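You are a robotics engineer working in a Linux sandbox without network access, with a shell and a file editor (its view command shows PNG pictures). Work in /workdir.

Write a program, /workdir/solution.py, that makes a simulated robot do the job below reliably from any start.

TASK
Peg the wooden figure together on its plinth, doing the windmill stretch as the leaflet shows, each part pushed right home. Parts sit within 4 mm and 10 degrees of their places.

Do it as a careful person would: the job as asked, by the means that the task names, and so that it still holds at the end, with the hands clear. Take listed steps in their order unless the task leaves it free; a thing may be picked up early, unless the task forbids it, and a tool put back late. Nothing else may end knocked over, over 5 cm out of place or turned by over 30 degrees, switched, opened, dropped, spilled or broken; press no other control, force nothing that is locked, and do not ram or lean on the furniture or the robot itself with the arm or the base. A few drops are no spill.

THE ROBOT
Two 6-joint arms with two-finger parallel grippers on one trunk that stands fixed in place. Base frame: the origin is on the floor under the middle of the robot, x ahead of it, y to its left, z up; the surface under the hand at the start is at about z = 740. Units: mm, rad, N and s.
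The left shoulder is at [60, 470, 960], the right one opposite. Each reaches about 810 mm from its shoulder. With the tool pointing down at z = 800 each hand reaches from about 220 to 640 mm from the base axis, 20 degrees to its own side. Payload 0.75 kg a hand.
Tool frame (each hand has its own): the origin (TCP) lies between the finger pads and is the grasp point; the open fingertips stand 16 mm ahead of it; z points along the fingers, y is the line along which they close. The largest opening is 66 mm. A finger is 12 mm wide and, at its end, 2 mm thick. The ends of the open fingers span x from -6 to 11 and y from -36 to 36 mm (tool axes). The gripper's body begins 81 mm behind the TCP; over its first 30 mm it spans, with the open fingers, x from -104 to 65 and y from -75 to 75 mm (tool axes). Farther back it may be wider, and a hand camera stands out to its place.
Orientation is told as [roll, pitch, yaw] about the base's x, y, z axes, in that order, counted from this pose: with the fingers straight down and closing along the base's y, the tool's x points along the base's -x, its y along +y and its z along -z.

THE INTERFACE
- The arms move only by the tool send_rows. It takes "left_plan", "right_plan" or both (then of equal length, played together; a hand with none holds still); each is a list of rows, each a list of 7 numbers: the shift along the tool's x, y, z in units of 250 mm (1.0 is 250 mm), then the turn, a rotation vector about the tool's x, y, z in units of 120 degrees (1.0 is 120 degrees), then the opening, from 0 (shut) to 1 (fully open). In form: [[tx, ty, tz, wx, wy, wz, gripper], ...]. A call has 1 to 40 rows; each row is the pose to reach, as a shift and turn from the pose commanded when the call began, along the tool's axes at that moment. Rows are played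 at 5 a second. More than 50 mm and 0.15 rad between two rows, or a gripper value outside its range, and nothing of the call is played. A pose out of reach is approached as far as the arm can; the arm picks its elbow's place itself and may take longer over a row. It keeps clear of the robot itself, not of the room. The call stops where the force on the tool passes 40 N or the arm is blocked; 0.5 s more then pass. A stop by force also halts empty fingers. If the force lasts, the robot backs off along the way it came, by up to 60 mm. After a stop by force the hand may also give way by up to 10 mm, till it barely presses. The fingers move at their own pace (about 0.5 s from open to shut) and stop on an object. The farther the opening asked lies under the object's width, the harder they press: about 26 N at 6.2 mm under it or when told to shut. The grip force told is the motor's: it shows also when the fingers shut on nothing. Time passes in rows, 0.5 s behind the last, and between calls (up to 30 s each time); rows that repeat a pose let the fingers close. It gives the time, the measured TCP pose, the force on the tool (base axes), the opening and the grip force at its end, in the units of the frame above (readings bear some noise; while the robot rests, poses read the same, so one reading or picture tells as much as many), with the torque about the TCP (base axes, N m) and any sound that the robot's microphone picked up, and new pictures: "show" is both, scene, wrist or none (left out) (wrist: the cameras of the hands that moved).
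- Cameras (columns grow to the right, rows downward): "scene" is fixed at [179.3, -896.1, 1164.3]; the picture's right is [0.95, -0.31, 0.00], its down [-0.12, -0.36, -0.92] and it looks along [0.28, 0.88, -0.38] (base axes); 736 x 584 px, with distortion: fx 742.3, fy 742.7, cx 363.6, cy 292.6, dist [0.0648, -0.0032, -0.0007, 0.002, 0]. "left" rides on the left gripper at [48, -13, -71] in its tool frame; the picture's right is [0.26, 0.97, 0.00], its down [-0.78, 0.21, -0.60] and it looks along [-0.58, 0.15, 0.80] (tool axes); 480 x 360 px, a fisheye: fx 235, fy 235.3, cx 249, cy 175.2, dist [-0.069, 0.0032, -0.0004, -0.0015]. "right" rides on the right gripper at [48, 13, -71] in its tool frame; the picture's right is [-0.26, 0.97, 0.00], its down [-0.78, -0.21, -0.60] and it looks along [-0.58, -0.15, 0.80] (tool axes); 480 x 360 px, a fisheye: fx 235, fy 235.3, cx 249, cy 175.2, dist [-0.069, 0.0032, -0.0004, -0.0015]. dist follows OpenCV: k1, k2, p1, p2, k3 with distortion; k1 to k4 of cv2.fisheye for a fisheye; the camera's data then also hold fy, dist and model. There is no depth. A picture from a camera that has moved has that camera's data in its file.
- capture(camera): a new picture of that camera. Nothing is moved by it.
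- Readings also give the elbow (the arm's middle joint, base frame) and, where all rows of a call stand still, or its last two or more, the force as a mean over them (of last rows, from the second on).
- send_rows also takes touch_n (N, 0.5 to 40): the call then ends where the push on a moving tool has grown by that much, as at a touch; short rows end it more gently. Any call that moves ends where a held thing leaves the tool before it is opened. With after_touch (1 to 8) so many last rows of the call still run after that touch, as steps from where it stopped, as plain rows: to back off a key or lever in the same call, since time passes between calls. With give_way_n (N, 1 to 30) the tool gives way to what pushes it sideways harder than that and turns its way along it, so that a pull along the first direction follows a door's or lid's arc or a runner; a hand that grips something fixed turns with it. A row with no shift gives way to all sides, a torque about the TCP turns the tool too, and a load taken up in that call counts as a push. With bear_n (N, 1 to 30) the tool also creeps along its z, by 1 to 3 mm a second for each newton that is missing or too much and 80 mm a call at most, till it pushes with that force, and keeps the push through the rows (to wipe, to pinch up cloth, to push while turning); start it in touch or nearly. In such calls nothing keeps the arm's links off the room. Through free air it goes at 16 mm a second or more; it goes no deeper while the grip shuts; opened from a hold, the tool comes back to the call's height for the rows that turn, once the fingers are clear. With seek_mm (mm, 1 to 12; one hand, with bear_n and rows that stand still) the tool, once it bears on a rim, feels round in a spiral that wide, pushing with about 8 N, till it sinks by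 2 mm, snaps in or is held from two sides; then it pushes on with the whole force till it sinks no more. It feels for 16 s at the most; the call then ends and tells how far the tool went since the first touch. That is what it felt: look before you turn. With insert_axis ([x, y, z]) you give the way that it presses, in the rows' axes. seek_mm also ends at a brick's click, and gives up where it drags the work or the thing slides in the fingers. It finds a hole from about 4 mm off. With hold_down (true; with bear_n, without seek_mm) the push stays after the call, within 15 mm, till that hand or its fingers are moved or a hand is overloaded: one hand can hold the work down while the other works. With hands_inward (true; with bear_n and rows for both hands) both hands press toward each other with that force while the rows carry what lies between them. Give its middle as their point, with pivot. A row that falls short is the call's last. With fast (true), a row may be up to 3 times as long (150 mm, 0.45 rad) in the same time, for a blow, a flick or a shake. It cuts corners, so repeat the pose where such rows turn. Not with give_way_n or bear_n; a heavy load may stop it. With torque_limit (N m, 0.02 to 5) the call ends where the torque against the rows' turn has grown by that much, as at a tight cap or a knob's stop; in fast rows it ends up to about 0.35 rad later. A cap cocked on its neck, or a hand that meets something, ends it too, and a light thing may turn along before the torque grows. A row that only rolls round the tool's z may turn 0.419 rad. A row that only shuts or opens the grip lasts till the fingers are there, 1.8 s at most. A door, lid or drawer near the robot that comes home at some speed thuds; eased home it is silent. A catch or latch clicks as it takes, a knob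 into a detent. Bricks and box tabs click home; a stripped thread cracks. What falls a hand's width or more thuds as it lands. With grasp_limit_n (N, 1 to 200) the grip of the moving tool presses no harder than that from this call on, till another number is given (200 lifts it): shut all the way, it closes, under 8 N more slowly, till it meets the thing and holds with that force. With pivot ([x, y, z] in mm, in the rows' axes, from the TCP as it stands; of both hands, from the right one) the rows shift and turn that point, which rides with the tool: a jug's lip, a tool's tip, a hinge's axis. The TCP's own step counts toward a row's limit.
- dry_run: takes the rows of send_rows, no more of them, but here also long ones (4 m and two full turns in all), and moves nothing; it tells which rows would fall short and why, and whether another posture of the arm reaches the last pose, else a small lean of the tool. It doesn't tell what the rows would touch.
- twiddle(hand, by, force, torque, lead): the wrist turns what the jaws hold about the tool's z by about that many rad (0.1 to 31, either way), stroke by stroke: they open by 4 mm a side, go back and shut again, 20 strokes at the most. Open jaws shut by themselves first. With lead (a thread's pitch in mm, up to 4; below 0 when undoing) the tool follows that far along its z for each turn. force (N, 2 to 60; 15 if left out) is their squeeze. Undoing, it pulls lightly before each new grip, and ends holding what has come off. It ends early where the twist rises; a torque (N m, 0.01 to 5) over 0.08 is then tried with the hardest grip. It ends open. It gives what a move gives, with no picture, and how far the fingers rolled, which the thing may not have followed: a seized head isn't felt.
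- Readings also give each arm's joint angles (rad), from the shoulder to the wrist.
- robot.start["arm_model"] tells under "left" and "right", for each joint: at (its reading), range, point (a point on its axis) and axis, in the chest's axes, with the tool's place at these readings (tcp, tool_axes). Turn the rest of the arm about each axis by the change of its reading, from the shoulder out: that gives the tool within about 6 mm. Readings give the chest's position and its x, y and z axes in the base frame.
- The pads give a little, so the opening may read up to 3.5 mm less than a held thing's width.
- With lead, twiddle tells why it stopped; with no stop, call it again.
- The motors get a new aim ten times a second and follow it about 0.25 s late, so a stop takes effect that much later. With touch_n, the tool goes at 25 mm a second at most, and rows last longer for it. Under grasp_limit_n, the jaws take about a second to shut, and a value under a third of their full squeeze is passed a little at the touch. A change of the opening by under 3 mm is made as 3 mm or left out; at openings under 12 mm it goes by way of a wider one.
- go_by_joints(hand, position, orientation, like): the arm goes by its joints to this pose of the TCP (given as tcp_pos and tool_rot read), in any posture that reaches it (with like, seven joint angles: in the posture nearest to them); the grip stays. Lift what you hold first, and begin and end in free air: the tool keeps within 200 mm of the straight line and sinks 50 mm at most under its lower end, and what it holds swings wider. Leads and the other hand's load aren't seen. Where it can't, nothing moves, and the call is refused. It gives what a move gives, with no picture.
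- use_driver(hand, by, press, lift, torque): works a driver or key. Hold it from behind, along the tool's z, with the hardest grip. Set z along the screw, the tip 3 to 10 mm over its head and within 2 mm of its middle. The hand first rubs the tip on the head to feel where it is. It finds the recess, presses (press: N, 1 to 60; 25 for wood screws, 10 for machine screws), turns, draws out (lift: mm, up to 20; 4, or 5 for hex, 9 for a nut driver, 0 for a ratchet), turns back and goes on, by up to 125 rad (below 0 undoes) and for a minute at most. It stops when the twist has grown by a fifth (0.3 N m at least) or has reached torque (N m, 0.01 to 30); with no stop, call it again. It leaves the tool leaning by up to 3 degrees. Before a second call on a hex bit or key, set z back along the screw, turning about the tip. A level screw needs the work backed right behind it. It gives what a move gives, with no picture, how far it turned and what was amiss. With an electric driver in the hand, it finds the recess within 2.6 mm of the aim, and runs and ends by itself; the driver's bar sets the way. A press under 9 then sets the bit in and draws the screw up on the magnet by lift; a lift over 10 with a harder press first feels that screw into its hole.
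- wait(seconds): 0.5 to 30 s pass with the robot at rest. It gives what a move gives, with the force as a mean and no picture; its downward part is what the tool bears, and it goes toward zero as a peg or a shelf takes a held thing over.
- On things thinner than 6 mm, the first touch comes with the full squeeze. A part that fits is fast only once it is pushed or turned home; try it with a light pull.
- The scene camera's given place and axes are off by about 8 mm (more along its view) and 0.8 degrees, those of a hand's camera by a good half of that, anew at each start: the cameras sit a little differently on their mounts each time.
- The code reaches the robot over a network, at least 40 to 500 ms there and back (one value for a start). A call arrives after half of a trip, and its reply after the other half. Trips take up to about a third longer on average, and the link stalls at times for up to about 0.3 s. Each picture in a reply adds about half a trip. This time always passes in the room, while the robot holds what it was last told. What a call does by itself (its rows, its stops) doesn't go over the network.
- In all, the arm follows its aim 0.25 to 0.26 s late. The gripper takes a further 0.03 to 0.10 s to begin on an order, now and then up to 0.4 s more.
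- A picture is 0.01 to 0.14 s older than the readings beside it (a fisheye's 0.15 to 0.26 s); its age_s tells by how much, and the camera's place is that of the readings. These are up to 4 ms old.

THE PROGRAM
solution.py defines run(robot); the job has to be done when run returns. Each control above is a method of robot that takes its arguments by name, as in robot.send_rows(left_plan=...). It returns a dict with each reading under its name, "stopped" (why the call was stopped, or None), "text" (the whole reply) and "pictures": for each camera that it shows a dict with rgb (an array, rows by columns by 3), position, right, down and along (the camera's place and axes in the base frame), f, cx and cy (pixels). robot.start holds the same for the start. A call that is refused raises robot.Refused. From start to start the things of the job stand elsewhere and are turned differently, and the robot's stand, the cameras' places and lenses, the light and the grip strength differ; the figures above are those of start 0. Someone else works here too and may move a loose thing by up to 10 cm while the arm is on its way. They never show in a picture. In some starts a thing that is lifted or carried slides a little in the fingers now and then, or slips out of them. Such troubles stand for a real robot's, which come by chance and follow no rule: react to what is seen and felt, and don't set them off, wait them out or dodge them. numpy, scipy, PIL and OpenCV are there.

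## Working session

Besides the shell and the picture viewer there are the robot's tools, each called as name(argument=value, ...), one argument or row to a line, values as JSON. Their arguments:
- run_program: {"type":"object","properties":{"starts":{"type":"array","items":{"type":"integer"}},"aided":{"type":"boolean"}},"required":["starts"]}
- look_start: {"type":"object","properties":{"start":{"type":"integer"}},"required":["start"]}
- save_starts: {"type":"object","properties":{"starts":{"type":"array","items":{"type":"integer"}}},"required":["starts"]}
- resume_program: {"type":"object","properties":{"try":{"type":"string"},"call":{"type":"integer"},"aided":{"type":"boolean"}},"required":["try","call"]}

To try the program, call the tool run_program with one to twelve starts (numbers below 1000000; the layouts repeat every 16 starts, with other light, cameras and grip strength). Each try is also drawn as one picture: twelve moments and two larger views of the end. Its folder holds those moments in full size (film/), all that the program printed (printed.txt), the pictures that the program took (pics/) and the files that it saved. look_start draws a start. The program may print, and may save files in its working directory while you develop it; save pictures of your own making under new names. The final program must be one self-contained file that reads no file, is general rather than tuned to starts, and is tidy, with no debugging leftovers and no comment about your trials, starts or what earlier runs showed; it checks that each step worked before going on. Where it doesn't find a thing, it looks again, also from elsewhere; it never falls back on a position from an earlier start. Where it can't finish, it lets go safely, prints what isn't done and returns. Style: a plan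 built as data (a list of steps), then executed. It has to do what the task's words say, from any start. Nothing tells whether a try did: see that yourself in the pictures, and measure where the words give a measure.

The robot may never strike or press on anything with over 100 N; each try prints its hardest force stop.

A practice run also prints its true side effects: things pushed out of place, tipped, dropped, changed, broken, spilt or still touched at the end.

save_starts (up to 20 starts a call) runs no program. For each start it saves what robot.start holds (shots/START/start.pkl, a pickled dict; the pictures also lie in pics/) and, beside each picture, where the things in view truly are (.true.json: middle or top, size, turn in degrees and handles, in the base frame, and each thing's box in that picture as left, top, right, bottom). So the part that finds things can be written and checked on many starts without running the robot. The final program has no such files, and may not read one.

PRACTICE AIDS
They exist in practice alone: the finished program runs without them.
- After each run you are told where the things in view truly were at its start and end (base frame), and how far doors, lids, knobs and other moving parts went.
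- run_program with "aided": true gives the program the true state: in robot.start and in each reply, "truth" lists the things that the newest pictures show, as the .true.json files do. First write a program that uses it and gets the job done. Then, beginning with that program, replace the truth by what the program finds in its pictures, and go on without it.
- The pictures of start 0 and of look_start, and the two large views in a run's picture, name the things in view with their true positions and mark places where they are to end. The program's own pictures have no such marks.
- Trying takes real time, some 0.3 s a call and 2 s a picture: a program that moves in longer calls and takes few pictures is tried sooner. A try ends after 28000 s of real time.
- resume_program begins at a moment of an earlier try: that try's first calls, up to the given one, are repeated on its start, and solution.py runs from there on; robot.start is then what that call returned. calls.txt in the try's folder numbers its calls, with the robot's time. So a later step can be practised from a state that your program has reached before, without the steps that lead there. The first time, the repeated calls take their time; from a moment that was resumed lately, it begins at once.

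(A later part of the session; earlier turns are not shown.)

run_program(
  starts=[161,163,165,166,167,169,171,172,173,174],
)

```text
start 161: the program ran to its end; ended at 892 s after 662 calls; force stops 0; side effects: none; picture: runs/047_start161/film.png
truly, at the start (base frame, mm): toy shoe middle [440.0, 51.0, 766.0], turned -77.0 degrees; toy shoe middle [373.0, -437.0, 764.0], turned 177.0 degrees; figure shin middle [458.0, 124.0, 787.0], turned 134.0 degrees; figure shin middle [588.0, -378.0, 787.0], turned 146.0 degrees; figure thigh middle [369.0, 9.0, 789.0], turned -180.0 degrees; figure thigh middle [692.0, -135.0, 789.0], turned 75.0 degrees; hip block middle [617.0, -291.0, 771.0], turned -36.0 degrees; pegged arm middle [650.0, 140.0, 821.0], turned -90.0 degrees; figure trunk middle [598.0, 50.0, 807.0], turned -90.0 degrees; wristband arm middle [660.0, -380.0, 813.0], turned -90.0 degrees; figure head middle [380.0, -282.0, 780.0], turned -76.0 degrees; weighted plinth middle [510.0, -125.0, 763.0], turned -90.0 degrees; figure kit board middle [535.0, -125.0, 778.0], turned -90.0 degrees
truly, at the end (base frame, mm): toy shoe middle [552.0, -158.0, 784.0], turned -90.0 degrees; figure shin middle [566.0, -158.0, 829.0], turned 154.0 degrees; figure shin middle [566.0, -92.0, 829.0], turned -162.0 degrees; figure thigh middle [566.0, -92.0, 897.0], turned -122.0 degrees; figure thigh middle [566.0, -158.0, 897.0], turned 23.0 degrees; hip block middle [566.0, -125.0, 949.0], turned 90.0 degrees; pegged arm middle [465.0, -125.0, 839.0], turned -111.0 degrees; figure trunk middle [504.0, -125.0, 959.0], turned -90.0 degrees; figure head middle [408.0, -126.0, 961.0], turned 136.0 degrees; kneading disc middle [420.0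, -525.0, 751.0], turned -90.0 degrees; massage knob middle [391.0, -620.0, 753.0], turned 90.0 degrees; massage knob middle [391.0, -680.0, 753.0], turned 90.0 degrees; kneading disc middle [538.0, -525.0, 751.0], turned -90.0 degrees; massage knob middle [391.0, -740.0, 753.0], turned 90.0 degrees; machine housing middle [511.0, -710.0, 765.0], turned -90.0 degrees
the figure is built

start 163: the program ran to its end; ended at 15 s after 14 calls; force stops 0; side effects: none; picture: runs/047_start163/film.png
truly, at the start (base frame, mm): toy shoe middle [428.0, 56.0, 766.0], turned -14.0 degrees; toy shoe middle [351.0, -138.0, 762.0], turned -1.0 degrees; figure shin middle [391.0, 148.0, 787.0], turned -72.0 degrees; figure shin middle [604.0, -304.0, 787.0], turned -64.0 degrees; figure thigh middle [481.0, 140.0, 789.0], turned -171.0 degrees; figure thigh middle [686.0, -273.0, 789.0], turned 35.0 degrees; hip block middle [668.0, -153.0, 771.0], turned 90.0 degrees; pegged arm middle [650.0, 140.0, 821.0], turned -90.0 degrees; figure trunk middle [598.0, 50.0, 807.0], turned -90.0 degrees; wristband arm middle [660.0, -380.0, 813.0], turned -90.0 degrees; figure head middle [458.0, -281.0, 780.0], turned -66.0 degrees; massage knob middle [391.0, -740.0, 753.0], turned 90.0 degrees; massage knob middle [391.0, -680.0, 753.0], turned 90.0 degrees; massage knob middle [391.0, -800.0, 753.0], turned 90.0 degrees; massage knob middle [391.0, -620.0, 753.0], turned 90.0 degrees; machine housing middle [511.0, -710.0, 765.0], turned -90.0 degrees
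truly, at the end (base frame, mm): toy shoe middle [428.0, 56.0, 766.0], turned -14.0 degrees; toy shoe middle [351.0, -138.0, 762.0], turned -1.0 degrees; figure shin middle [391.0, 148.0, 787.0], turned -72.0 degrees; figure shin middle [604.0, -304.0, 787.0], turned -64.0 degrees; figure thigh middle [481.0, 140.0, 789.0], turned -171.0 degrees; figure thigh middle [686.0, -273.0, 789.0], turned 35.0 degrees; hip block middle [668.0, -153.0, 771.0], turned 90.0 degrees; pegged arm middle [650.0, 140.0, 821.0], turned -90.0 degrees; figure trunk middle [598.0, 50.0, 807.0], turned -90.0 degrees; wristband arm middle [660.0, -380.0, 813.0], turned -90.0 degrees; figure head middle [458.0, -281.0, 780.0], turned -66.0 degrees; massage knob middle [391.0, -740.0, 753.0], turned 90.0 degrees; massage knob middle [391.0, -680.0, 753.0], turned 90.0 degrees; massage knob middle [391.0, -800.0, 753.0], turned 90.0 degrees; massage knob middle [391.0, -620.0, 753.0], turned 90.0 degrees; machine housing middle [511.0, -710.0, 765.0], turned -90.0 degrees
trouble: there is no clear way for the right arm
trouble: there is no clear way for the right arm
trouble: there is no clear way for the right arm
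trouble: there is no clear way for the right arm
trouble: there is no clear way for the right arm
trouble: there is no clear way for the right arm
trouble: there is no clear way for the left arm
trouble: there is no clear way for the left arm
trouble: there is no clear way for the right arm
trouble: there is no clear way for the right arm
not done: left shoe, right shoe, left shin, right shin, left thigh, right thigh, hip block, pegged arm, trunk, wristband arm, head

start 165: the program ran to its end; ended at 1007 s after 617 calls; force stops 0; side effects: none; picture: runs/047_start165/film.png
truly, at the start (base frame, mm): toy shoe middle [407.0, 239.0, 766.0], turned -93.0 degrees; toy shoe middle [652.0, -288.0, 762.0], turned -88.0 degrees; figure shin middle [326.0, 7.0, 787.0], turned 120.0 degrees; figure shin middle [361.0, -288.0, 779.0], turned 3.0 degrees; figure thigh middle [402.0, 167.0, 789.0], turned -27.0 degrees; figure thigh middle [507.0, -210.0, 789.0], turned 115.0 degrees; hip block middle [591.0, -124.0, 771.0], turned 85.0 degrees; pegged arm middle [600.0, 290.0, 821.0], turned -90.0 degrees; figure trunk middle [548.0, 200.0, 807.0], turned -90.0 degrees; wristband arm middle [610.0, -230.0, 813.0], turned -90.0 degrees; figure head middle [320.0, 72.0, 780.0], turned 15.0 degrees; weighted plinth middle [460.0, 25.0, 763.0], turned -90.0 degrees; figure kit board middle [485.0, 25.0, 778.0], turned -90.0 degrees; kneading disc middle [370.0, -375.0, 751.0], turned -90.0 degrees; kneading disc middle [488.0, -375.0, 751.0], turned -90.0 degrees; idler gear middle [595.0, -360.0, 750.0], turned -90.0 degrees
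truly, at the end (base frame, mm): toy shoe middle [501.0, 58.0, 784.0], turned -90.0 degrees; toy shoe middle [501.0, -9.0, 784.0], turned -90.0 degrees; figure shin middle [516.0, 58.0, 829.0], turned 166.0 degrees; figure shin middle [515.0, -9.0, 829.0], turned 140.0 degrees; figure thigh middle [516.0, 58.0, 897.0], turned -121.0 degrees; figure thigh middle [515.0, -9.0, 897.0], turned -128.0 degrees; hip block middle [516.0, 24.0, 949.0], turned -91.0 degrees; pegged arm middle [415.0, 25.0, 839.0], turned -24.0 degrees; figure trunk middle [454.0, 24.0, 959.0], turned -90.0 degrees; wristband arm middle [415.0, 25.0, 1071.0], turned 4.0 degrees; figure head middle [358.0, 25.0, 962.0], turned 96.0 degrees; massage knob middle [341.0, -470.0, 753.0], turned 90.0 degrees; massage knob middle [341.0, -530.0, 753.0], turned 90.0 degrees; massage knob middle [341.0, -590.0, 753.0], turned 90.0 degrees; kneading disc middle [370.0, -375.0, 751.0], turned -90.0 degrees; massage knob middle [341.0, -650.0, 753.0], turned 90.0 degrees
the figure is built

start 166: the program ran to its end; ended at 1177 s after 702 calls; force stops 0; side effects: none; picture: runs/047_start166/film.png
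truly, at the start (base frame, mm): toy shoe middle [369.0, 241.0, 763.0], turned 167.0 degrees; toy shoe middle [442.0, -266.0, 766.0], turned 167.0 degrees; figure shin middle [459.0, 142.0, 787.0], turned 25.0 degrees; figure shin middle [372.0, -69.0, 787.0], turned -132.0 degrees; figure thigh middle [583.0, 221.0, 789.0], turned 97.0 degrees; figure thigh middle [368.0, -296.0, 789.0], turned 124.0 degrees; hip block middle [679.0, -210.0, 771.0], turned -94.0 degrees; pegged arm middle [650.0, 190.0, 821.0], turned -90.0 degrees; figure trunk middle [598.0, 100.0, 807.0], turned -90.0 degrees; wristband arm middle [660.0, -330.0, 813.0], turned -90.0 degrees; figure head middle [370.0, -215.0, 780.0], turned -137.0 degrees; weighted plinth middle [510.0, -75.0, 763.0], turned -90.0 degrees; figure kit board middle [535.0, -75.0, 778.0], turned -90.0 degrees
truly, at the end (base frame, mm): toy shoe middle [551.0, -108.0, 784.0], turned -88.0 degrees; toy shoe middle [552.0, -41.0, 784.0], turned -90.0 degrees; figure shin middle [566.0, -107.0, 829.0], turned 61.0 degrees; figure shin middle [566.0, -41.0, 829.0], turned 170.0 degrees; figure thigh middle [566.0, -107.0, 897.0], turned 46.0 degrees; figure thigh middle [566.0, -41.0, 897.0], turned 52.0 degrees; hip block middle [566.0, -74.0, 949.0], turned 89.0 degrees; pegged arm middle [465.0, -75.0, 839.0], turned -117.0 degrees; figure trunk middle [504.0, -74.0, 959.0], turned -90.0 degrees; wristband arm middle [466.0, -74.0, 1071.0], turned 7.0 degrees; figure head middle [408.0, -75.0, 962.0], turned -100.0 degrees; massage knob middle [391.0, -570.0, 753.0], turned 90.0 degrees; kneading disc middle [420.0, -475.0, 751.0], turned -90.0 degrees; massage knob middle [391.0, -630.0, 753.0], turned 90.0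 degrees; massage knob middle [391.0, -690.0, 753.0], turned 90.0 degrees
the figure is built

start 167: the program ran to its end; ended at 1214 s after 798 calls; force stops 0; side effects: none; picture: runs/047_start167/film.png
truly, at the start (base frame, mm): toy shoe middle [378.0, 214.0, 766.0], turned 37.0 degrees; toy shoe middle [560.0, -332.0, 766.0], turned -174.0 degrees; figure shin middle [379.0, 143.0, 787.0], turned 56.0 degrees; figure shin middle [408.0, -206.0, 787.0], turned -30.0 degrees; figure thigh middle [357.0, 80.0, 789.0], turned -5.0 degrees; figure thigh middle [702.0, -349.0, 776.0], turned -104.0 degrees; hip block middle [613.0, -127.0, 771.0], turned -99.0 degrees; pegged arm middle [600.0, 190.0, 821.0], turned -90.0 degrees; figure trunk middle [548.0, 100.0, 807.0], turned -90.0 degrees; wristband arm middle [610.0, -330.0, 813.0], turned -90.0 degrees; figure head middle [355.0, -344.0, 780.0], turned 30.0 degrees; weighted plinth middle [460.0, -75.0, 763.0], turned -90.0 degrees; figure kit board middle [485.0, -75.0, 778.0], turned -90.0 degrees; kneading disc middle [370.0, -475.0, 751.0], turned -90.0 degrees; kneading disc middle [488.0, -475.0, 751.0], turned -90.0 degrees; idler gear middle [595.0, -460.0, 750.0], turned -90.0 degrees
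truly, at the end (base frame, mm): toy shoe middle [501.0, -108.0, 784.0], turned -89.0 degrees; toy shoe middle [502.0, -42.0, 784.0], turned -90.0 degrees; figure shin middle [515.0, -107.0, 829.0], turned 51.0 degrees; figure shin middle [516.0, -41.0, 829.0], turned -106.0 degrees; figure thigh middle [516.0, -41.0, 897.0], turned -26.0 degrees; figure thigh middle [516.0, -107.0, 897.0], turned -24.0 degrees; hip block middle [516.0, -74.0, 949.0], turned -90.0 degrees; pegged arm middle [415.0, -75.0, 839.0], turned -55.0 degrees; figure trunk middle [454.0, -74.0, 959.0], turned -89.0 degrees; wristband arm middle [416.0, -75.0, 1071.0], turned 16.0 degrees; figure head middle [358.0, -76.0, 961.0], turned -87.0 degrees; massage knob middle [341.0, -570.0, 753.0], turned 90.0 degrees; kneading disc middle [370.0, -475.0, 751.0], turned -90.0 degrees; massage knob middle [341.0, -630.0, 753.0], turned 90.0 degrees; kneading disc middle [488.0, -475.0, 751.0], turned -90.0 degrees; massage knob middle [341.0, -690.0, 753.0], turned 90.0 degrees
trouble: the right arm stopped: stopped in row 6 (right hand): the held thing left the tool; the commanded pose is now the measured one
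trouble: the thigh is not where it should be
the figure is built

start 169: the program ran to its end; ended at 930 s after 689 calls; force stops 0; side effects: none; picture: runs/047_start169/film.png
truly, at the start (base frame, mm): toy shoe middle [323.0, -106.0, 766.0], turned -172.0 degrees; toy shoe middle [523.0, -206.0, 766.0], turned 146.0 degrees; figure shin middle [329.0, 115.0, 787.0], turned -3.0 degrees; figure shin middle [594.0, 5.0, 787.0], turned -5.0 degrees; figure thigh middle [486.0, 217.0, 789.0], turned 13.0 degrees; figure thigh middle [627.0, -105.0, 789.0], turned 55.0 degrees; hip block middle [600.0, -220.0, 771.0], turned -90.0 degrees; pegged arm middle [600.0, 190.0, 821.0], turned -90.0 degrees; figure trunk middle [438.0, 69.0, 789.0], turned 86.0 degrees; wristband arm middle [610.0, -330.0, 813.0], turned -90.0 degrees; figure head middle [561.0, -357.0, 780.0], turned 86.0 degrees; weighted plinth middle [460.0, -75.0, 763.0], turned -90.0 degrees; figure kit board middle [485.0, -75.0, 778.0], turned -90.0 degrees; kneading disc middle [370.0, -475.0, 751.0], turned -90.0 degrees; kneading disc middle [488.0, -475.0, 751.0], turned -90.0 degrees; idler gear middle [595.0, -460.0, 750.0], turned -90.0 degrees
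truly, at the end (base frame, mm): toy shoe middle [502.0, -42.0, 784.0], turned -90.0 degrees; toy shoe middle [501.0, -108.0, 784.0], turned -89.0 degrees; figure shin middle [516.0, -42.0, 829.0], turned -82.0 degrees; figure shin middle [515.0, -108.0, 829.0], turned -94.0 degrees; figure thigh middle [516.0, -42.0, 897.0], turned 53.0 degrees; figure thigh middle [515.0, -108.0, 897.0], turned 52.0 degrees; hip block middle [516.0, -74.0, 949.0], turned 90.0 degrees; pegged arm middle [415.0, -75.0, 839.0], turned -49.0 degrees; figure trunk middle [454.0, -75.0, 960.0], turned -90.0 degrees; wristband arm middle [416.0, -74.0, 1071.0], turned -118.0 degrees; figure head middle [358.0, -75.0, 962.0], turned -89.0 degrees; kneading disc middle [370.0, -475.0, 751.0], turned -90.0 degrees; massage knob middle [341.0, -570.0, 753.0], turned 90.0 degrees; massage knob middle [341.0, -630.0, 753.0], turned 90.0 degrees; kneading disc middle [488.0, -475.0, 751.0], turned -90.0 degrees; massage knob middle [341.0, -690.0, 753.0], turned 90.0 degrees
the figure is built

start 171: the program ran to its end; ended at 898 s after 669 calls; force stops 0; side effects: none; picture: runs/047_start171/film.png
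truly, at the start (base frame, mm): toy shoe middle [390.0, 98.0, 766.0], turned 174.0 degrees; toy shoe middle [486.0, -424.0, 766.0], turned -61.0 degrees; figure shin middle [279.0, -247.0, 787.0], turned -169.0 degrees; figure shin middle [401.0, -285.0, 787.0], turned -38.0 degrees; figure thigh middle [649.0, 89.0, 759.0], turned -86.0 degrees; figure thigh middle [267.0, -318.0, 789.0], turned -88.0 degrees; hip block middle [550.0, -320.0, 771.0], turned -90.0 degrees; pegged arm middle [550.0, 90.0, 821.0], turned -90.0 degrees; figure trunk middle [498.0, 0.0, 807.0], turned -90.0 degrees; wristband arm middle [560.0, -430.0, 813.0], turned -90.0 degrees; figure head middle [357.0, -343.0, 780.0], turned 95.0 degrees; weighted plinth middle [410.0, -175.0, 763.0], turned -90.0 degrees; figure kit board middle [435.0, -175.0, 778.0], turned -90.0 degrees; kneading disc middle [320.0, -575.0, 751.0], turned -90.0 degrees; figure leaflet middle [742.0, -225.0, 873.0], turned -92.0 degrees; kneading disc middle [438.0, -575.0, 751.0], turned -90.0 degrees
truly, at the end (base frame, mm): toy shoe middle [451.0, -208.0, 784.0], turned -89.0 degrees; toy shoe middle [451.0, -142.0, 784.0], turned -90.0 degrees; figure shin middle [465.0, -208.0, 829.0], turned 150.0 degrees; figure shin middle [465.0, -142.0, 829.0], turned -73.0 degrees; figure thigh middle [466.0, -208.0, 897.0], turned 63.0 degrees; figure thigh middle [465.0, -142.0, 897.0], turned 167.0 degrees; hip block middle [465.0, -174.0, 949.0], turned 90.0 degrees; pegged arm middle [365.0, -175.0, 839.0], turned -141.0 degrees; figure trunk middle [404.0, -175.0, 960.0], turned -90.0 degrees; wristband arm middle [366.0, -174.0, 1071.0], turned 22.0 degrees; figure head middle [308.0, -175.0, 962.0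], turned 94.0 degrees; kneading disc middle [320.0, -575.0, 751.0], turned -90.0 degrees; kneading disc middle [438.0, -575.0, 751.0], turned -90.0 degrees; massage knob middle [291.0, -670.0, 753.0], turned 90.0 degrees; massage knob middle [291.0, -730.0, 753.0], turned 90.0 degrees; idler gear middle [545.0, -560.0, 750.0], turned -90.0 degrees
the figure is built

start 172: the program ran to its end; ended at 1359 s after 811 calls; force stops 0; side effects: none; picture: runs/047_start172/film.png
truly, at the start (base frame, mm): toy shoe middle [591.0, -65.0, 766.0], turned -169.0 degrees; toy shoe middle [545.0, -356.0, 766.0], turned 174.0 degrees; figure shin middle [533.0, 223.0, 787.0], turned -161.0 degrees; figure shin middle [438.0, -209.0, 787.0], turned 12.0 degrees; figure thigh middle [646.0, 133.0, 789.0], turned 77.0 degrees; figure thigh middle [320.0, -151.0, 789.0], turned -17.0 degrees; hip block middle [600.0, -220.0, 771.0], turned -90.0 degrees; pegged arm middle [600.0, 190.0, 821.0], turned -90.0 degrees; figure trunk middle [488.0, 67.0, 789.0], turned 85.0 degrees; wristband arm middle [610.0, -330.0, 813.0], turned -90.0 degrees; figure head middle [319.0, -65.0, 780.0], turned -14.0 degrees; weighted plinth middle [460.0, -75.0, 763.0], turned -90.0 degrees; figure kit board middle [485.0, -75.0, 778.0], turned -90.0 degrees; kneading disc middle [370.0, -475.0, 751.0], turned -90.0 degrees
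truly, at the end (base frame, mm): toy shoe middle [501.0, -109.0, 784.0], turned -88.0 degrees; toy shoe middle [501.0, -42.0, 784.0], turned -89.0 degrees; figure shin middle [516.0, -108.0, 829.0], turned 166.0 degrees; figure shin middle [515.0, -42.0, 829.0], turned 69.0 degrees; figure thigh middle [516.0, -108.0, 897.0], turned 91.0 degrees; figure thigh middle [515.0, -42.0, 897.0], turned -167.0 degrees; hip block middle [516.0, -75.0, 949.0], turned 90.0 degrees; pegged arm middle [415.0, -75.0, 839.0], turned -105.0 degrees; figure trunk middle [454.0, -75.0, 959.0], turned -90.0 degrees; wristband arm middle [416.0, -75.0, 1071.0], turned 14.0 degrees; figure head middle [358.0, -74.0, 962.0], turned -89.0 degrees; kneading disc middle [370.0, -475.0, 751.0], turned -90.0 degrees; massage knob middle [341.0, -570.0, 753.0], turned 90.0 degrees; massage knob middle [341.0, -630.0, 753.0], turned 90.0 degrees; kneading disc middle [488.0, -475.0, 751.0], turned -90.0 degrees; massage knob middle [341.0, -690.0, 753.0], turned 90.0 degrees
the figure is built

start 173: the program ran to its end; ended at 1057 s after 646 calls; force stops 0; side effects: none; picture: runs/047_start173/film.png
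truly, at the start (base frame, mm): toy shoe middle [574.0, -113.0, 766.0], turned 18.0 degrees; toy shoe middle [415.0, -476.0, 766.0], turned 18.0 degrees; figure shin middle [617.0, 108.0, 779.0], turned 37.0 degrees; figure shin middle [412.0, -401.0, 787.0], turned -138.0 degrees; figure thigh middle [350.0, 141.0, 781.0], turned 78.0 degrees; figure thigh middle [482.0, -455.0, 789.0], turned -160.0 degrees; hip block middle [581.0, -334.0, 771.0], turned 75.0 degrees; pegged arm middle [550.0, 90.0, 821.0], turned -90.0 degrees; figure trunk middle [498.0, 0.0, 807.0], turned -90.0 degrees; wristband arm middle [560.0, -430.0, 813.0], turned -90.0 degrees; figure head middle [268.0, -367.0, 780.0], turned 67.0 degrees; weighted plinth middle [410.0, -175.0, 763.0], turned -90.0 degrees; figure kit board middle [435.0, -175.0, 778.0], turned -90.0 degrees; kneading disc middle [438.0, -575.0, 751.0], turned -90.0 degrees; idler gear middle [545.0, -560.0, 750.0], turned -90.0 degrees; kneading disc middle [320.0, -575.0, 751.0], turned -90.0 degrees
truly, at the end (base frame, mm): toy shoe middle [451.0, -208.0, 784.0], turned -90.0 degrees; toy shoe middle [451.0, -142.0, 784.0], turned -90.0 degrees; figure shin middle [465.0, -208.0, 829.0], turned -29.0 degrees; figure shin middle [466.0, -142.0, 829.0], turned -73.0 degrees; figure thigh middle [465.0, -207.0, 897.0], turned 119.0 degrees; figure thigh middle [466.0, -141.0, 897.0], turned -132.0 degrees; hip block middle [465.0, -174.0, 949.0], turned 90.0 degrees; pegged arm middle [365.0, -175.0, 839.0], turned -89.0 degrees; figure trunk middle [404.0, -175.0, 959.0], turned -89.0 degrees; wristband arm middle [365.0, -175.0, 1071.0], turned -29.0 degrees; figure head middle [307.0, -176.0, 961.0], turned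 95.0 degrees; kneading disc middle [320.0, -575.0, 751.0], turned -90.0 degrees; kneading disc middle [438.0, -575.0, 751.0], turned -90.0 degrees; massage knob middle [291.0, -670.0, 753.0], turned 90.0 degrees; massage knob middle [291.0, -730.0, 753.0], turned 90.0 degrees; idler gear middle [545.0, -560.0, 750.0], turned -90.0 degrees
trouble: the right arm stopped: stopped in row 5 (right hand): the held thing left the tool; the commanded pose is now the measured one
the figure is built

start 174: the program ran to its end; ended at 1190 s after 614 calls; force stops 0; side effects: none; picture: runs/047_start174/film.png
truly, at the start (base frame, mm): toy shoe middle [596.0, -109.0, 766.0], turned 155.0 degrees; toy shoe middle [277.0, -402.0, 766.0], turned 13.0 degrees; figure shin middle [367.0, 165.0, 787.0], turned 112.0 degrees; figure shin middle [462.0, -313.0, 787.0], turned -81.0 degrees; figure thigh middle [478.0, 150.0, 789.0], turned -25.0 degrees; figure thigh middle [374.0, -492.0, 759.0], turned -7.0 degrees; hip block middle [545.0, -255.0, 771.0], turned -2.0 degrees; pegged arm middle [550.0, 140.0, 821.0], turned -90.0 degrees; figure trunk middle [439.0, 34.0, 789.0], turned 84.0 degrees; wristband arm middle [560.0, -380.0, 813.0], turned -90.0 degrees; figure head middle [312.0, 3.0, 780.0], turned -52.0 degrees; weighted plinth middle [410.0, -125.0, 763.0], turned -90.0 degrees; figure kit board middle [435.0, -125.0, 778.0], turned -90.0 degrees; figure leaflet middle [771.0, -185.0, 873.0], turned -97.0 degrees; kneading disc middle [439.0, -525.0, 751.0], turned -90.0 degrees; kneading disc middle [319.0, -526.0, 751.0], turned -91.0 degrees
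truly, at the end (base frame, mm): toy shoe middle [451.0, -158.0, 784.0], turned -88.0 degrees; toy shoe middle [451.0, -92.0, 784.0], turned -89.0 degrees; figure shin middle [466.0, -158.0, 829.0], turned 158.0 degrees; figure shin middle [465.0, -91.0, 829.0], turned 115.0 degrees; figure thigh middle [465.0, -92.0, 897.0], turned -6.0 degrees; figure thigh middle [466.0, -157.0, 897.0], turned 131.0 degrees; hip block middle [466.0, -124.0, 949.0], turned 90.0 degrees; pegged arm middle [365.0, -125.0, 839.0], turned -48.0 degrees; figure trunk middle [404.0, -125.0, 959.0], turned -89.0 degrees; wristband arm middle [365.0, -125.0, 1071.0], turned 23.0 degrees; figure head middle [308.0, -126.0, 962.0], turned -89.0 degrees; kneading disc middle [317.0, -526.0, 751.0], turned -91.0 degrees; massage knob middle [291.0, -620.0, 753.0], turned 90.0 degrees; kneading disc middle [431.0, -524.0, 751.0], turned -87.0 degrees; massage knob middle [291.0, -680.0, 753.0], turned 90.0 degrees; idler gear middle [545.0, -510.0, 750.0], turned -90.0 degrees
the figure is built
```

View /workdir/runs/047_start163/film.png

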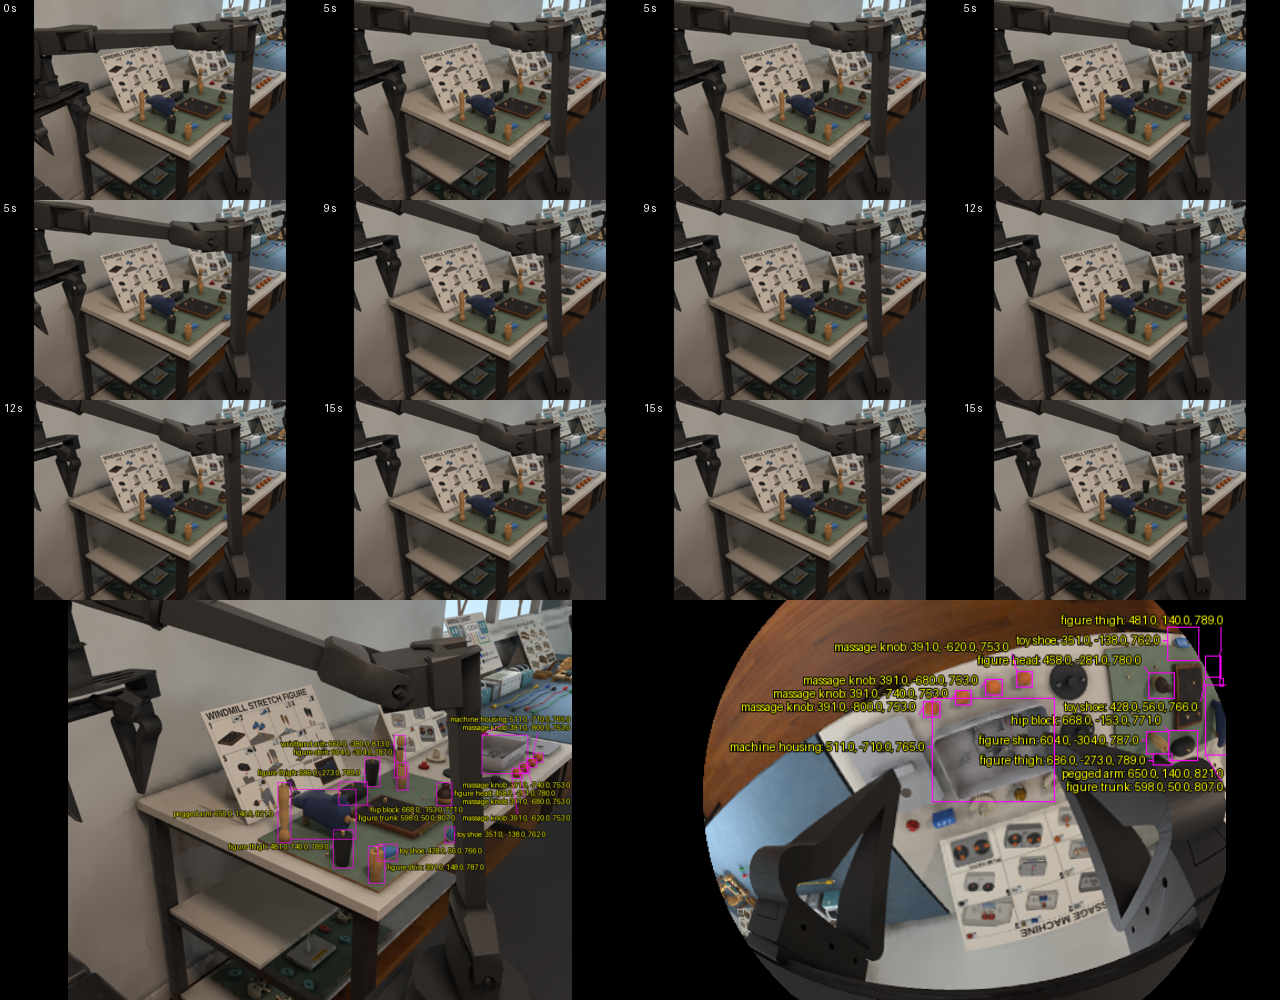

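```bash
cd /workdir && cat runs/047_start163/calls.txt && ls runs/047_start163/ runs/047_start163/pics && sed -n 895,1253p solution.py
```

```text
1 0.1 s capture
2 0.4 s capture
3 5.1 s send_rows
4 5.2 s capture
5 5.5 s capture
6 8.3 s send_rows
7 8.4 s capture
8 8.6 s capture
9 11.5 s send_rows
10 11.6 s capture
11 11.8 s capture
12 14.7 s send_rows
13 14.8 s capture
14 15.0 s capture
runs/047_start163/:
calls.txt
film
film.png
pics
printed.txt
solution.py

runs/047_start163/pics:
000_left.json
000_left.png
000_right.json
000_right.png
000_scene.json
000_scene.png
001_left.json
001_left.png
002_right.json
002_right.png
005_left.json
005_left.png
006_scene.json
006_scene.png
008_left.json
008_left.png
009_scene.json
009_scene.png
011_right.json
011_right.png
012_scene.json
012_scene.png
014_right.json
014_right.png
015_scene.json
015_scene.png
# ---------------------------------------------------------------- the robot and what it sees


class Trouble(Exception):
    """A step did not work as planned."""


class World:
    """The robot, its cameras and the kit, kept up to date from every reply and picture."""

    def __init__(self, robot):
        self.robot, self.belief, self.rng = robot, Belief(), np.random.default_rng(0)
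        self.arms = {hand: Arm(self.belief, hand, robot.start) for hand in ('left', 'right')}
        self.cameras = {hand: arm.camera for hand, arm in self.arms.items()}
        scene = told_pose(robot.start['pictures']['scene'])
        self.cameras['scene'] = Thing(self.belief, 'camera', scene, doubt(8, 0.012))
        self.greens, self.things, self.traces, self.failed_grips = {}, [], [], []
        self.board = self.plinth = None

    def other(self, arm):
        return self.arms['left' if arm.hand == 'right' else 'right']

    def add(self, kind, carrier, pose, deviations):
        place = pose if carrier is None else inverse(carrier.pose) @ pose
        self.things.append(Thing(self.belief, kind, place, deviations, carrier))
        return self.things[-1]

    def loose(self, kind=None):
        """The parts that lie about, neither held nor built in."""
        return [thing for thing in self.things[2:] if thing.carrier is self.board and kind in (None, thing.kind)]

    def figure(self):
        """The parts that are built in."""
        return [thing for thing in self.things if thing.carrier is self.plinth]

    def view(self, name, picture=None, masked=True):
        """A picture of that camera, with the robot taken out of it."""
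        if picture is None:
            picture = self.robot.capture(camera=name)['pictures'][name]
        view = View(picture, self.cameras[name], self.greens.get(name))
        for arm in self.arms.values():
            if arm.hand != name:
                centres, radii = arm.balls(arm.q[None], arm.opening)
                view.mask_balls(np.c_[centres[0], radii + 4][radii > 0])
            for finger in arm.fingers if masked else ():
                points, levels = finger.shape.points, finger.shape.lofts[0].levels
                for low, high in zip(levels[:-1], levels[1:]):
                    view.mask(carry(finger.pose, points[(low <= points[:, 2]) & (points[:, 2] <= high)]), 2)
        return view

    def coarse_guess(self, view):
        """The errors with which the board's green and the plinth's black mat best fill their places in the view."""
        things, eye, covariance = (self.board, self.plinth), view.pose[:3, 3], self.belief.covariance
        link = np.concatenate([self.belief.link(view, thing) for thing in things])
        variances, ways = np.linalg.eigh(link @ covariance @ link.T)
        ways, deviations = ways[:, variances > 1e-7], np.sqrt(variances[variances > 1e-7])
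        rows, columns = (7 * index for index in np.nonzero(view.clear[::7, ::7]))
        rays, chance = view.rays(np.c_[columns, rows]).astype(np.float32), view.chance(rows, columns)
        # What is dark or coloured may stand before the board; the white table does not.
        as_board, as_mat = 1.2 * chance[GREEN] - 0.8 * chance[WHITE] - 0.2, 0.6 * chance[BLACK] - chance[GREEN] - 0.3

        def covered(index, draws, height, middle, half):
            pose, steps = things[index].pose, (draws * deviations @ ways.T)[:, 6 * index:6 * index + 6]
            turns = Rotation.from_rotvec(steps[:, 3:]).as_matrix()
            back = inverse(frame(pose[:3, 3] + steps[:, :3], turns @ pose[:3, :3]))
            start, way = carry(back, eye).astype(np.float32)[..., None], back[:, :3, :3].astype(np.float32) @ rays.T
            spots = start[:, :2] + way[:, :2] * (height - start[:, 2:]) / np.minimum(way[:, 2:], -1e-3)
            return (np.abs(spots[:, 0] - middle[0]) < half[0]) & (np.abs(spots[:, 1] - middle[1]) < half[1])

        draws = np.zeros((1, len(deviations)))
        for size in (1.1, 0.6, 0.4, 0.25, 0.15, 0.1, 0.06, 0.03):
            more = np.repeat(draws, 400 // len(draws), 0)
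            draws = np.concatenate([draws, more + size * self.rng.normal(size=more.shape)])
            green = covered(0, draws, 0, BOARD_MIDDLE, BOARD_HALF) & ~covered(1, draws, 8, (0, 0), (97, 77))
            fits = green @ as_board + covered(1, draws, 18, (0, 0), (85, 65)) @ as_mat - np.square(draws).sum(1)
            draws = draws[np.argsort(-fits)[:10]]
        return covariance @ link.T @ ways @ (draws[0] / deviations)

    def absorb(self, views):
        """Corrects the belief by the views; one in which the plinth may lie far off is first fitted by colours."""
        link = self.belief.link(views[0], self.plinth)[:3]
        far = np.linalg.norm(self.plinth.middle - views[0].pose[:3, 3])
        scatter = np.sqrt(np.trace(link @ self.belief.covariance @ link.T)) / far
        reach, guess = (10, self.coarse_guess(views[0])) if scatter * views[0].focal[0] > 8 else (24, 0)
        self.traces = self.belief.absorb(views, self.things, self.things, reach, guess)
        return views

    def look(self, *names, enough=0.35):
        """Takes and absorbs views; where a hand finds less than enough of the plinth's edges, its arm is doubted."""
        self.board.loosen(doubt([0.05, 0.05, 0], [0, 0, 1e-4]))
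        views = self.absorb([self.view(name) for name in names])
        share, count = self.seen(self.plinth, views[0])
        if names[0] in self.arms and share < enough and count > 50:
            arm = self.arms[names[0]]
            self.reconsider(views, arm.slots, np.r_[arm.LASTING / 3, arm.LOCAL * 2])
        return views

    def reconsider(self, views, slots, deviations):
        """Doubts these errors anew, if the views last absorbed then fit clearly better; tells whether they do."""
        matches = sum(trace.matches() for trace in self.traces)
        self.belief.retract()
        covariance = self.belief.covariance.copy()
        self.belief.fade(slots, 1, deviations)
        self.absorb(views)
        if sum(trace.matches() for trace in self.traces) > 1.15 * matches + 15:
            return True
        self.belief.retract()
        self.belief.covariance = covariance
        self.absorb(views)
        return False

    def seen(self, thing, view=None):
        """The share of the thing's edges that the last look, or this view of it, found, and how many were in sight."""
        traces = [trace for trace in self.traces if trace.thing is thing and view in (None, trace.view)]
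        count = sum(len(trace.points) for trace in traces)
        return sum(trace.matches() for trace in traces) / max(count, 1), count

    def lacks(self, thing):
        """Whether the last look should have shown the thing, and did not."""
        share, count = self.seen(thing)
        return share < 0.15 and count > 25

    def find_fingers(self, arm):
        """Learns how the hand's camera sits on its mount from where it sees the fingers."""
        view = self.view(arm.hand, masked=False)
        self.belief.absorb([view], arm.fingers, arm.fingers)

    def send(self, arm, rows, **options):
        reply = self.robot.send_rows(**{arm.hand + '_plan': rows}, **options)
        for each in self.arms.values():
            each.read(reply)
        return reply

    def follow(self, arm, aims):
        """Sends the joint aims after the first, which is the present one."""
        for first in range(0, len(aims) - 1, 40):
            stopped = self.send(arm, arm.rows(aims[first], aims[first + 1:first + 41]))['stopped']
            if stopped:
                arm.slack = np.zeros(6)
                raise Trouble(f'the {arm.hand} arm stopped: {stopped}')
            if arm.held is not None and arm.opening < EMPTY:
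                raise Trouble(f'the {arm.held.kind} has left the fingers')

    def move(self, arm, path, pace=30, rest=1, corners=False):
        """Leads the arm along a joint path at this many millimetres a row."""
        aims = arm.aims(subdivided(np.array([arm.q, *np.repeat(path, 1 + corners, 0)]), pace, pace / 250))
        self.follow(arm, np.concatenate([aims[:1], subdivided(aims, 45, 0.135), np.repeat(aims[-1:], rest, 0)]))

    def line(self, arm, goal):
        """The joint path that takes the tool straight to the goal."""
        step = gap(goal, arm.pose)
        count = int(max(np.linalg.norm(step[:3]) / 10, np.linalg.norm(step[3:]) / 0.05)) + 1
        path = arm.joints_for(np.array([nudged(arm.pose, step * (i + 1) / count) for i in range(count)]))
        if joint_margin(path).min() < -0.13 or np.abs(np.diff([arm.q, *path], axis=0)).max() > 0.7:
            raise Trouble(f'the {arm.hand} arm cannot reach that far')
        return path

    def glide(self, arm, goal, pace=12):
        self.move(arm, self.line(arm, goal), pace)

    def inch(self, arm, goal, askew=np.inf, stiffness=15):
        """A short glide without the shoulder, whose friction is too coarse; gives how far each joint trails its aim.

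        Where that would leave the tool more than askew radians off, the shoulder has to take part.
        """
        q = arm.joints_near(goal, arm.q[1], stiffness)
        if stride(arm.pose_at(q), goal)[1] > askew:
            self.glide(arm, goal, 3)
            return arm.slack
        aims = arm.aims(subdivided(np.array([arm.q, q]), 2, 0.015))
        aims[1:, 1], arm.slack[1] = arm.q[1], 0
        self.follow(arm, np.concatenate([aims, aims[-1:]]))
        return aims[-1] - arm.q

    def set_fingers(self, arm, opening, **options):
        arm.opening_asked = float(np.clip(opening, 0, FULL_OPENING))
        return self.send(arm, arm.rows(arm.q, np.array([arm.q] * 2)), **options)


# ---------------------------------------------------------------- keeping clear

ROOMY, CRUISE, INSET, STAND_FRONT = 22, 168, 80, 190
SKINS = {kind: thinned(shape.points, 7) for kind, shape in SHAPES.items() if kind != 'board'}


def surroundings(world, points, slim):
    """Distance from the table, the leaflets behind the board, the things beside it and the robot's stand."""
    x, y, z = np.moveaxis(carry(inverse(world.board.pose), points), -1, 0)
    over_board = (np.abs(x - BOARD_MIDDLE[0]) < BOARD_HALF[0] + 3) & (np.abs(y - BOARD_MIDDLE[1]) < BOARD_HALF[1] + 3)
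    ground = np.where(over_board, z, z + BOARD_THICKNESS)
    leaflets = 0.87 * (215 + 60 * slim + 0.55 * z - x)
    beside = np.maximum(y + 345 + 60 * slim, z - 45)
    stand = np.maximum(points[..., 0] - STAND_FRONT, points[..., 2] - 840)
    return np.minimum(np.minimum(ground, leaflets), np.minimum(beside, stand))


def room_from(things, points, radii):
    """The least distance of each set of balls from these things."""
    room = np.full(points.shape[:-1], ROOMY + 5.0)
    for thing in things:
        local = carry(inverse(thing.pose), points)
        near = np.maximum(thing.shape.low - local, local - thing.shape.high).max(-1) - radii < ROOMY + 5
        if near.any():
            gaps = thing.shape.distance(local[near]) - np.broadcast_to(radii, near.shape)[near]
            room[near] = np.minimum(room[near], gaps)
    return room.min(-1)


def room_for(world, things, points, radii):
    return np.minimum((surroundings(world, points, radii == 0) - radii).min(-1), room_from(things, points, radii))


def standing(world, *but):
    """The things that no hand holds."""
    return [thing for thing in world.things if thing not in but and not isinstance(thing.carrier, Arm)]


def room_between(points, radii, others, other_radii):
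    big, other_big = radii > 0, other_radii > 0
    others = np.concatenate([others[other_big], thinned(others[~other_big], 25)])
    other_radii = np.r_[other_radii[other_big], np.full(len(others) - other_big.sum(), 14)]
    keep = big | (np.arange(len(radii)) % 4 == 0)
    far = cdist(points[:, keep].reshape(-1, 3), others) - other_radii
    return (far.min(1).reshape(len(points), -1) - radii[keep]).min(1)


def with_load(arm, q, opening, load):
    points, radii = arm.balls(q, opening)
    if load is not None:
        kind, grip = load
        points = np.concatenate([points, carry(arm.pose_at(q) @ grip, SKINS[kind])], 1)
        radii = np.r_[radii, np.zeros(len(SKINS[kind]))]
    return points, radii


def kind_held(arm):
    return None if arm.held is None else arm.held.kind


def load_of(arm):
    return None if arm.held is None else (arm.held.kind, arm.held.place)


def room_of(world, arm, q):
    """The room that the arm and its load have in each posture, the other arm standing as it does."""
    other = world.other(arm)
    points, radii = with_load(arm, q, arm.opening, load_of(arm))
    others, other_radii = with_load(other, other.q[None], other.opening, load_of(other))
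    return np.minimum(room_for(world, standing(world), points, radii),
                      room_between(points, radii, others[0], other_radii) - 15)


# ---------------------------------------------------------------- routes

JOINT_REACH = np.array([600, 600, 450, 200, 230, 110])


def way_length(a, b):
    return np.linalg.norm((b - a) * JOINT_REACH, axis=-1)


def inward(world, points):
    """The level shifts that bring these points well over the board, where what falls stays on the table."""
    local = carry(inverse(world.board.pose), points)[..., :2] - BOARD_MIDDLE
    return (np.clip(local, INSET - BOARD_HALF, BOARD_HALF - INSET) - local) @ world.board.pose[:3, :2].T


def overhang(world, arm, q):
    """How far the hand's load is beyond the place from which it would still fall on the board."""
    outside = np.linalg.norm(inward(world, arm.pose_at(q)[..., :3, 3]), axis=-1) - INSET + 30
    return np.maximum(0, outside) * (arm.held is not None)


def ways_out(world, arm, q):
    """Postures with the tool drawn up and back from where q has it, and, with a load, in over the board."""
    tool = arm.pose_at(q)
    shifts = [np.array([0, 0, up]) - back * tool[:3, 2] for back in (0, 50, 110) for up in (0, 50, 95, 140, 200)]
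    shift = inward(world, tool[:3, 3])
    if arm.held is not None and shift.any():
        shifts += [np.array([0, 0, up]) + share * shift for share in (0.5, 1) for up in (0, 25, 50, 95, 140)]
    return [way for way in arm.joints_for(shifted(tool, np.array(shifts[1:]))) if joint_margin(way) > -0.05]


def tucked(world, arm, q):
    """Roomy postures with the shoulder angle of q: some close by, and some in which the shoulder can lift."""
    sizes = world.rng.uniform(0.2, 1, (1500, 1)) * (0.25, 0, 0.3, 0.9, 0.8, 0.4)
    near = np.clip(q + world.rng.normal(size=sizes.shape) * sizes, JOINT_LOW, JOINT_HIGH)
    near[:, 1], postures = q[1], []
    costs = way_length(near, q) + 15 * overhang(world, arm, near)
    for weight in (0, 4000):
        best = near[np.argsort(costs + weight * overload(near, kind_held(arm)))[:200:2]]
        postures.extend(best[room_of(world, arm, best) > ROOMY][::2][:10])
    return postures


def way_costs(world, arm, postures, strain):
    """The cost of going straight from each posture to each other, the shoulder lifting an overload up to strain."""
    def awkwardness(q):
        at = arm.pose_at(q)[..., :3, 3]
        height = at[..., 2] - hang - world.board.pose[2, 3]
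        outward = np.linalg.norm(inward(world, at), axis=-1)
        exposure = np.maximum(0, height - CRUISE) / 30 + outward * np.abs(height + 20) / 300
        if kind_held(arm) == 'trunk':
            exposure += 6 * np.maximum(0, 0.7 - (arm.pose_at(q) @ arm.held.place)[..., 2, 2])
        return np.maximum(0, CRUISE - height) / 20 + exposure * (arm.held is not None) + overhang(world, arm, q) / 3

    hang = 0 if arm.held is None else arm.pose[2, 3] - carry(arm.held.pose, SKINS[arm.held.kind])[:, 2].min()
    a, b = np.broadcast_arrays(postures[:, None], postures)
    ends = awkwardness(postures)
    awkward = (ends[:, None] + ends + 4 * awkwardness((a + b) / 2)) / 6
    toil = np.max([overload(q, kind_held(arm)) for q in (a, (a + b) / 2, b)], 0) * ((a - b)[..., 1] > 0.01)
    return np.where(toil > strain, np.inf, way_length(a, b) * (1 + awkward) + 20000 * toil + 60)


def route(world, arm, goal):
    """Corners of a clear joint path to the goal: above the parts, tight only near its ends, easy on the shoulder."""
    start, rng = arm.q, world.rng
    at_start, at_goal = room_of(world, arm, np.array([start, goal]))

    def is_clear(a, b):
        q = np.linspace(a, b, int(way_length(a, b) / 14) + 2)
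        needed = np.minimum(at_start + 0.15 * way_length(q, start), at_goal + 0.15 * way_length(q, goal)) - 3
        needed = np.minimum(needed, ROOMY)
        return all((room_of(world, arm, q[i::3]) >= needed[i::3]).all() for i in range(min(3, len(q))))

    nodes, clear, blocked = [start, goal, *ways_out(world, arm, start), *ways_out(world, arm, goal)], set(), set()
    for extra, strain in ((0, 0.2), (20, 0.2), (20, 0.25), (40, 0.4), (80, 0.6), (100, np.inf)):
        for end in (start, goal):
            if overload(end, kind_held(arm)) > 0:
                nodes.extend(tucked(world, arm, end))
        if extra:
            centres = np.linspace(start, goal, 5)[rng.integers(5, size=extra * 2)] - (0, 0.35, 0, 0, 0, 0)
            fresh = np.clip(rng.normal(centres, (0.3, 0.35, 0.4, 0.4, 0.4, 0.4)), JOINT_LOW, JOINT_HIGH)
            nodes.extend(fresh[room_of(world, arm, fresh) > ROOMY][:extra])
        postures = np.array(nodes)
        costs = way_costs(world, arm, postures, strain)
        for _ in range(100 + 6 * extra):
            for pair in blocked:
                costs[pair] = costs[pair[::-1]] = np.inf
            far, before = dijkstra(costs.T, indices=1, return_predecessors=True)
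            if np.isinf(far[0]):
                break
            order = [0]
            while order[-1] != 1:
                order.append(before[order[-1]])
            for pair in zip(order[:-1], order[1:]):
                if pair not in clear and not is_clear(*postures[list(pair)]):
                    blocked.add(pair)
                    break
                clear.add(pair)
            else:
                return postures[order[1:]]
    raise Trouble(f'there is no clear way for the {arm.hand} arm')


def travel(world, arm, goal):
    world.move(arm, route(world, arm, goal), 26 if arm.held else 36, rest=2, corners=True)
```

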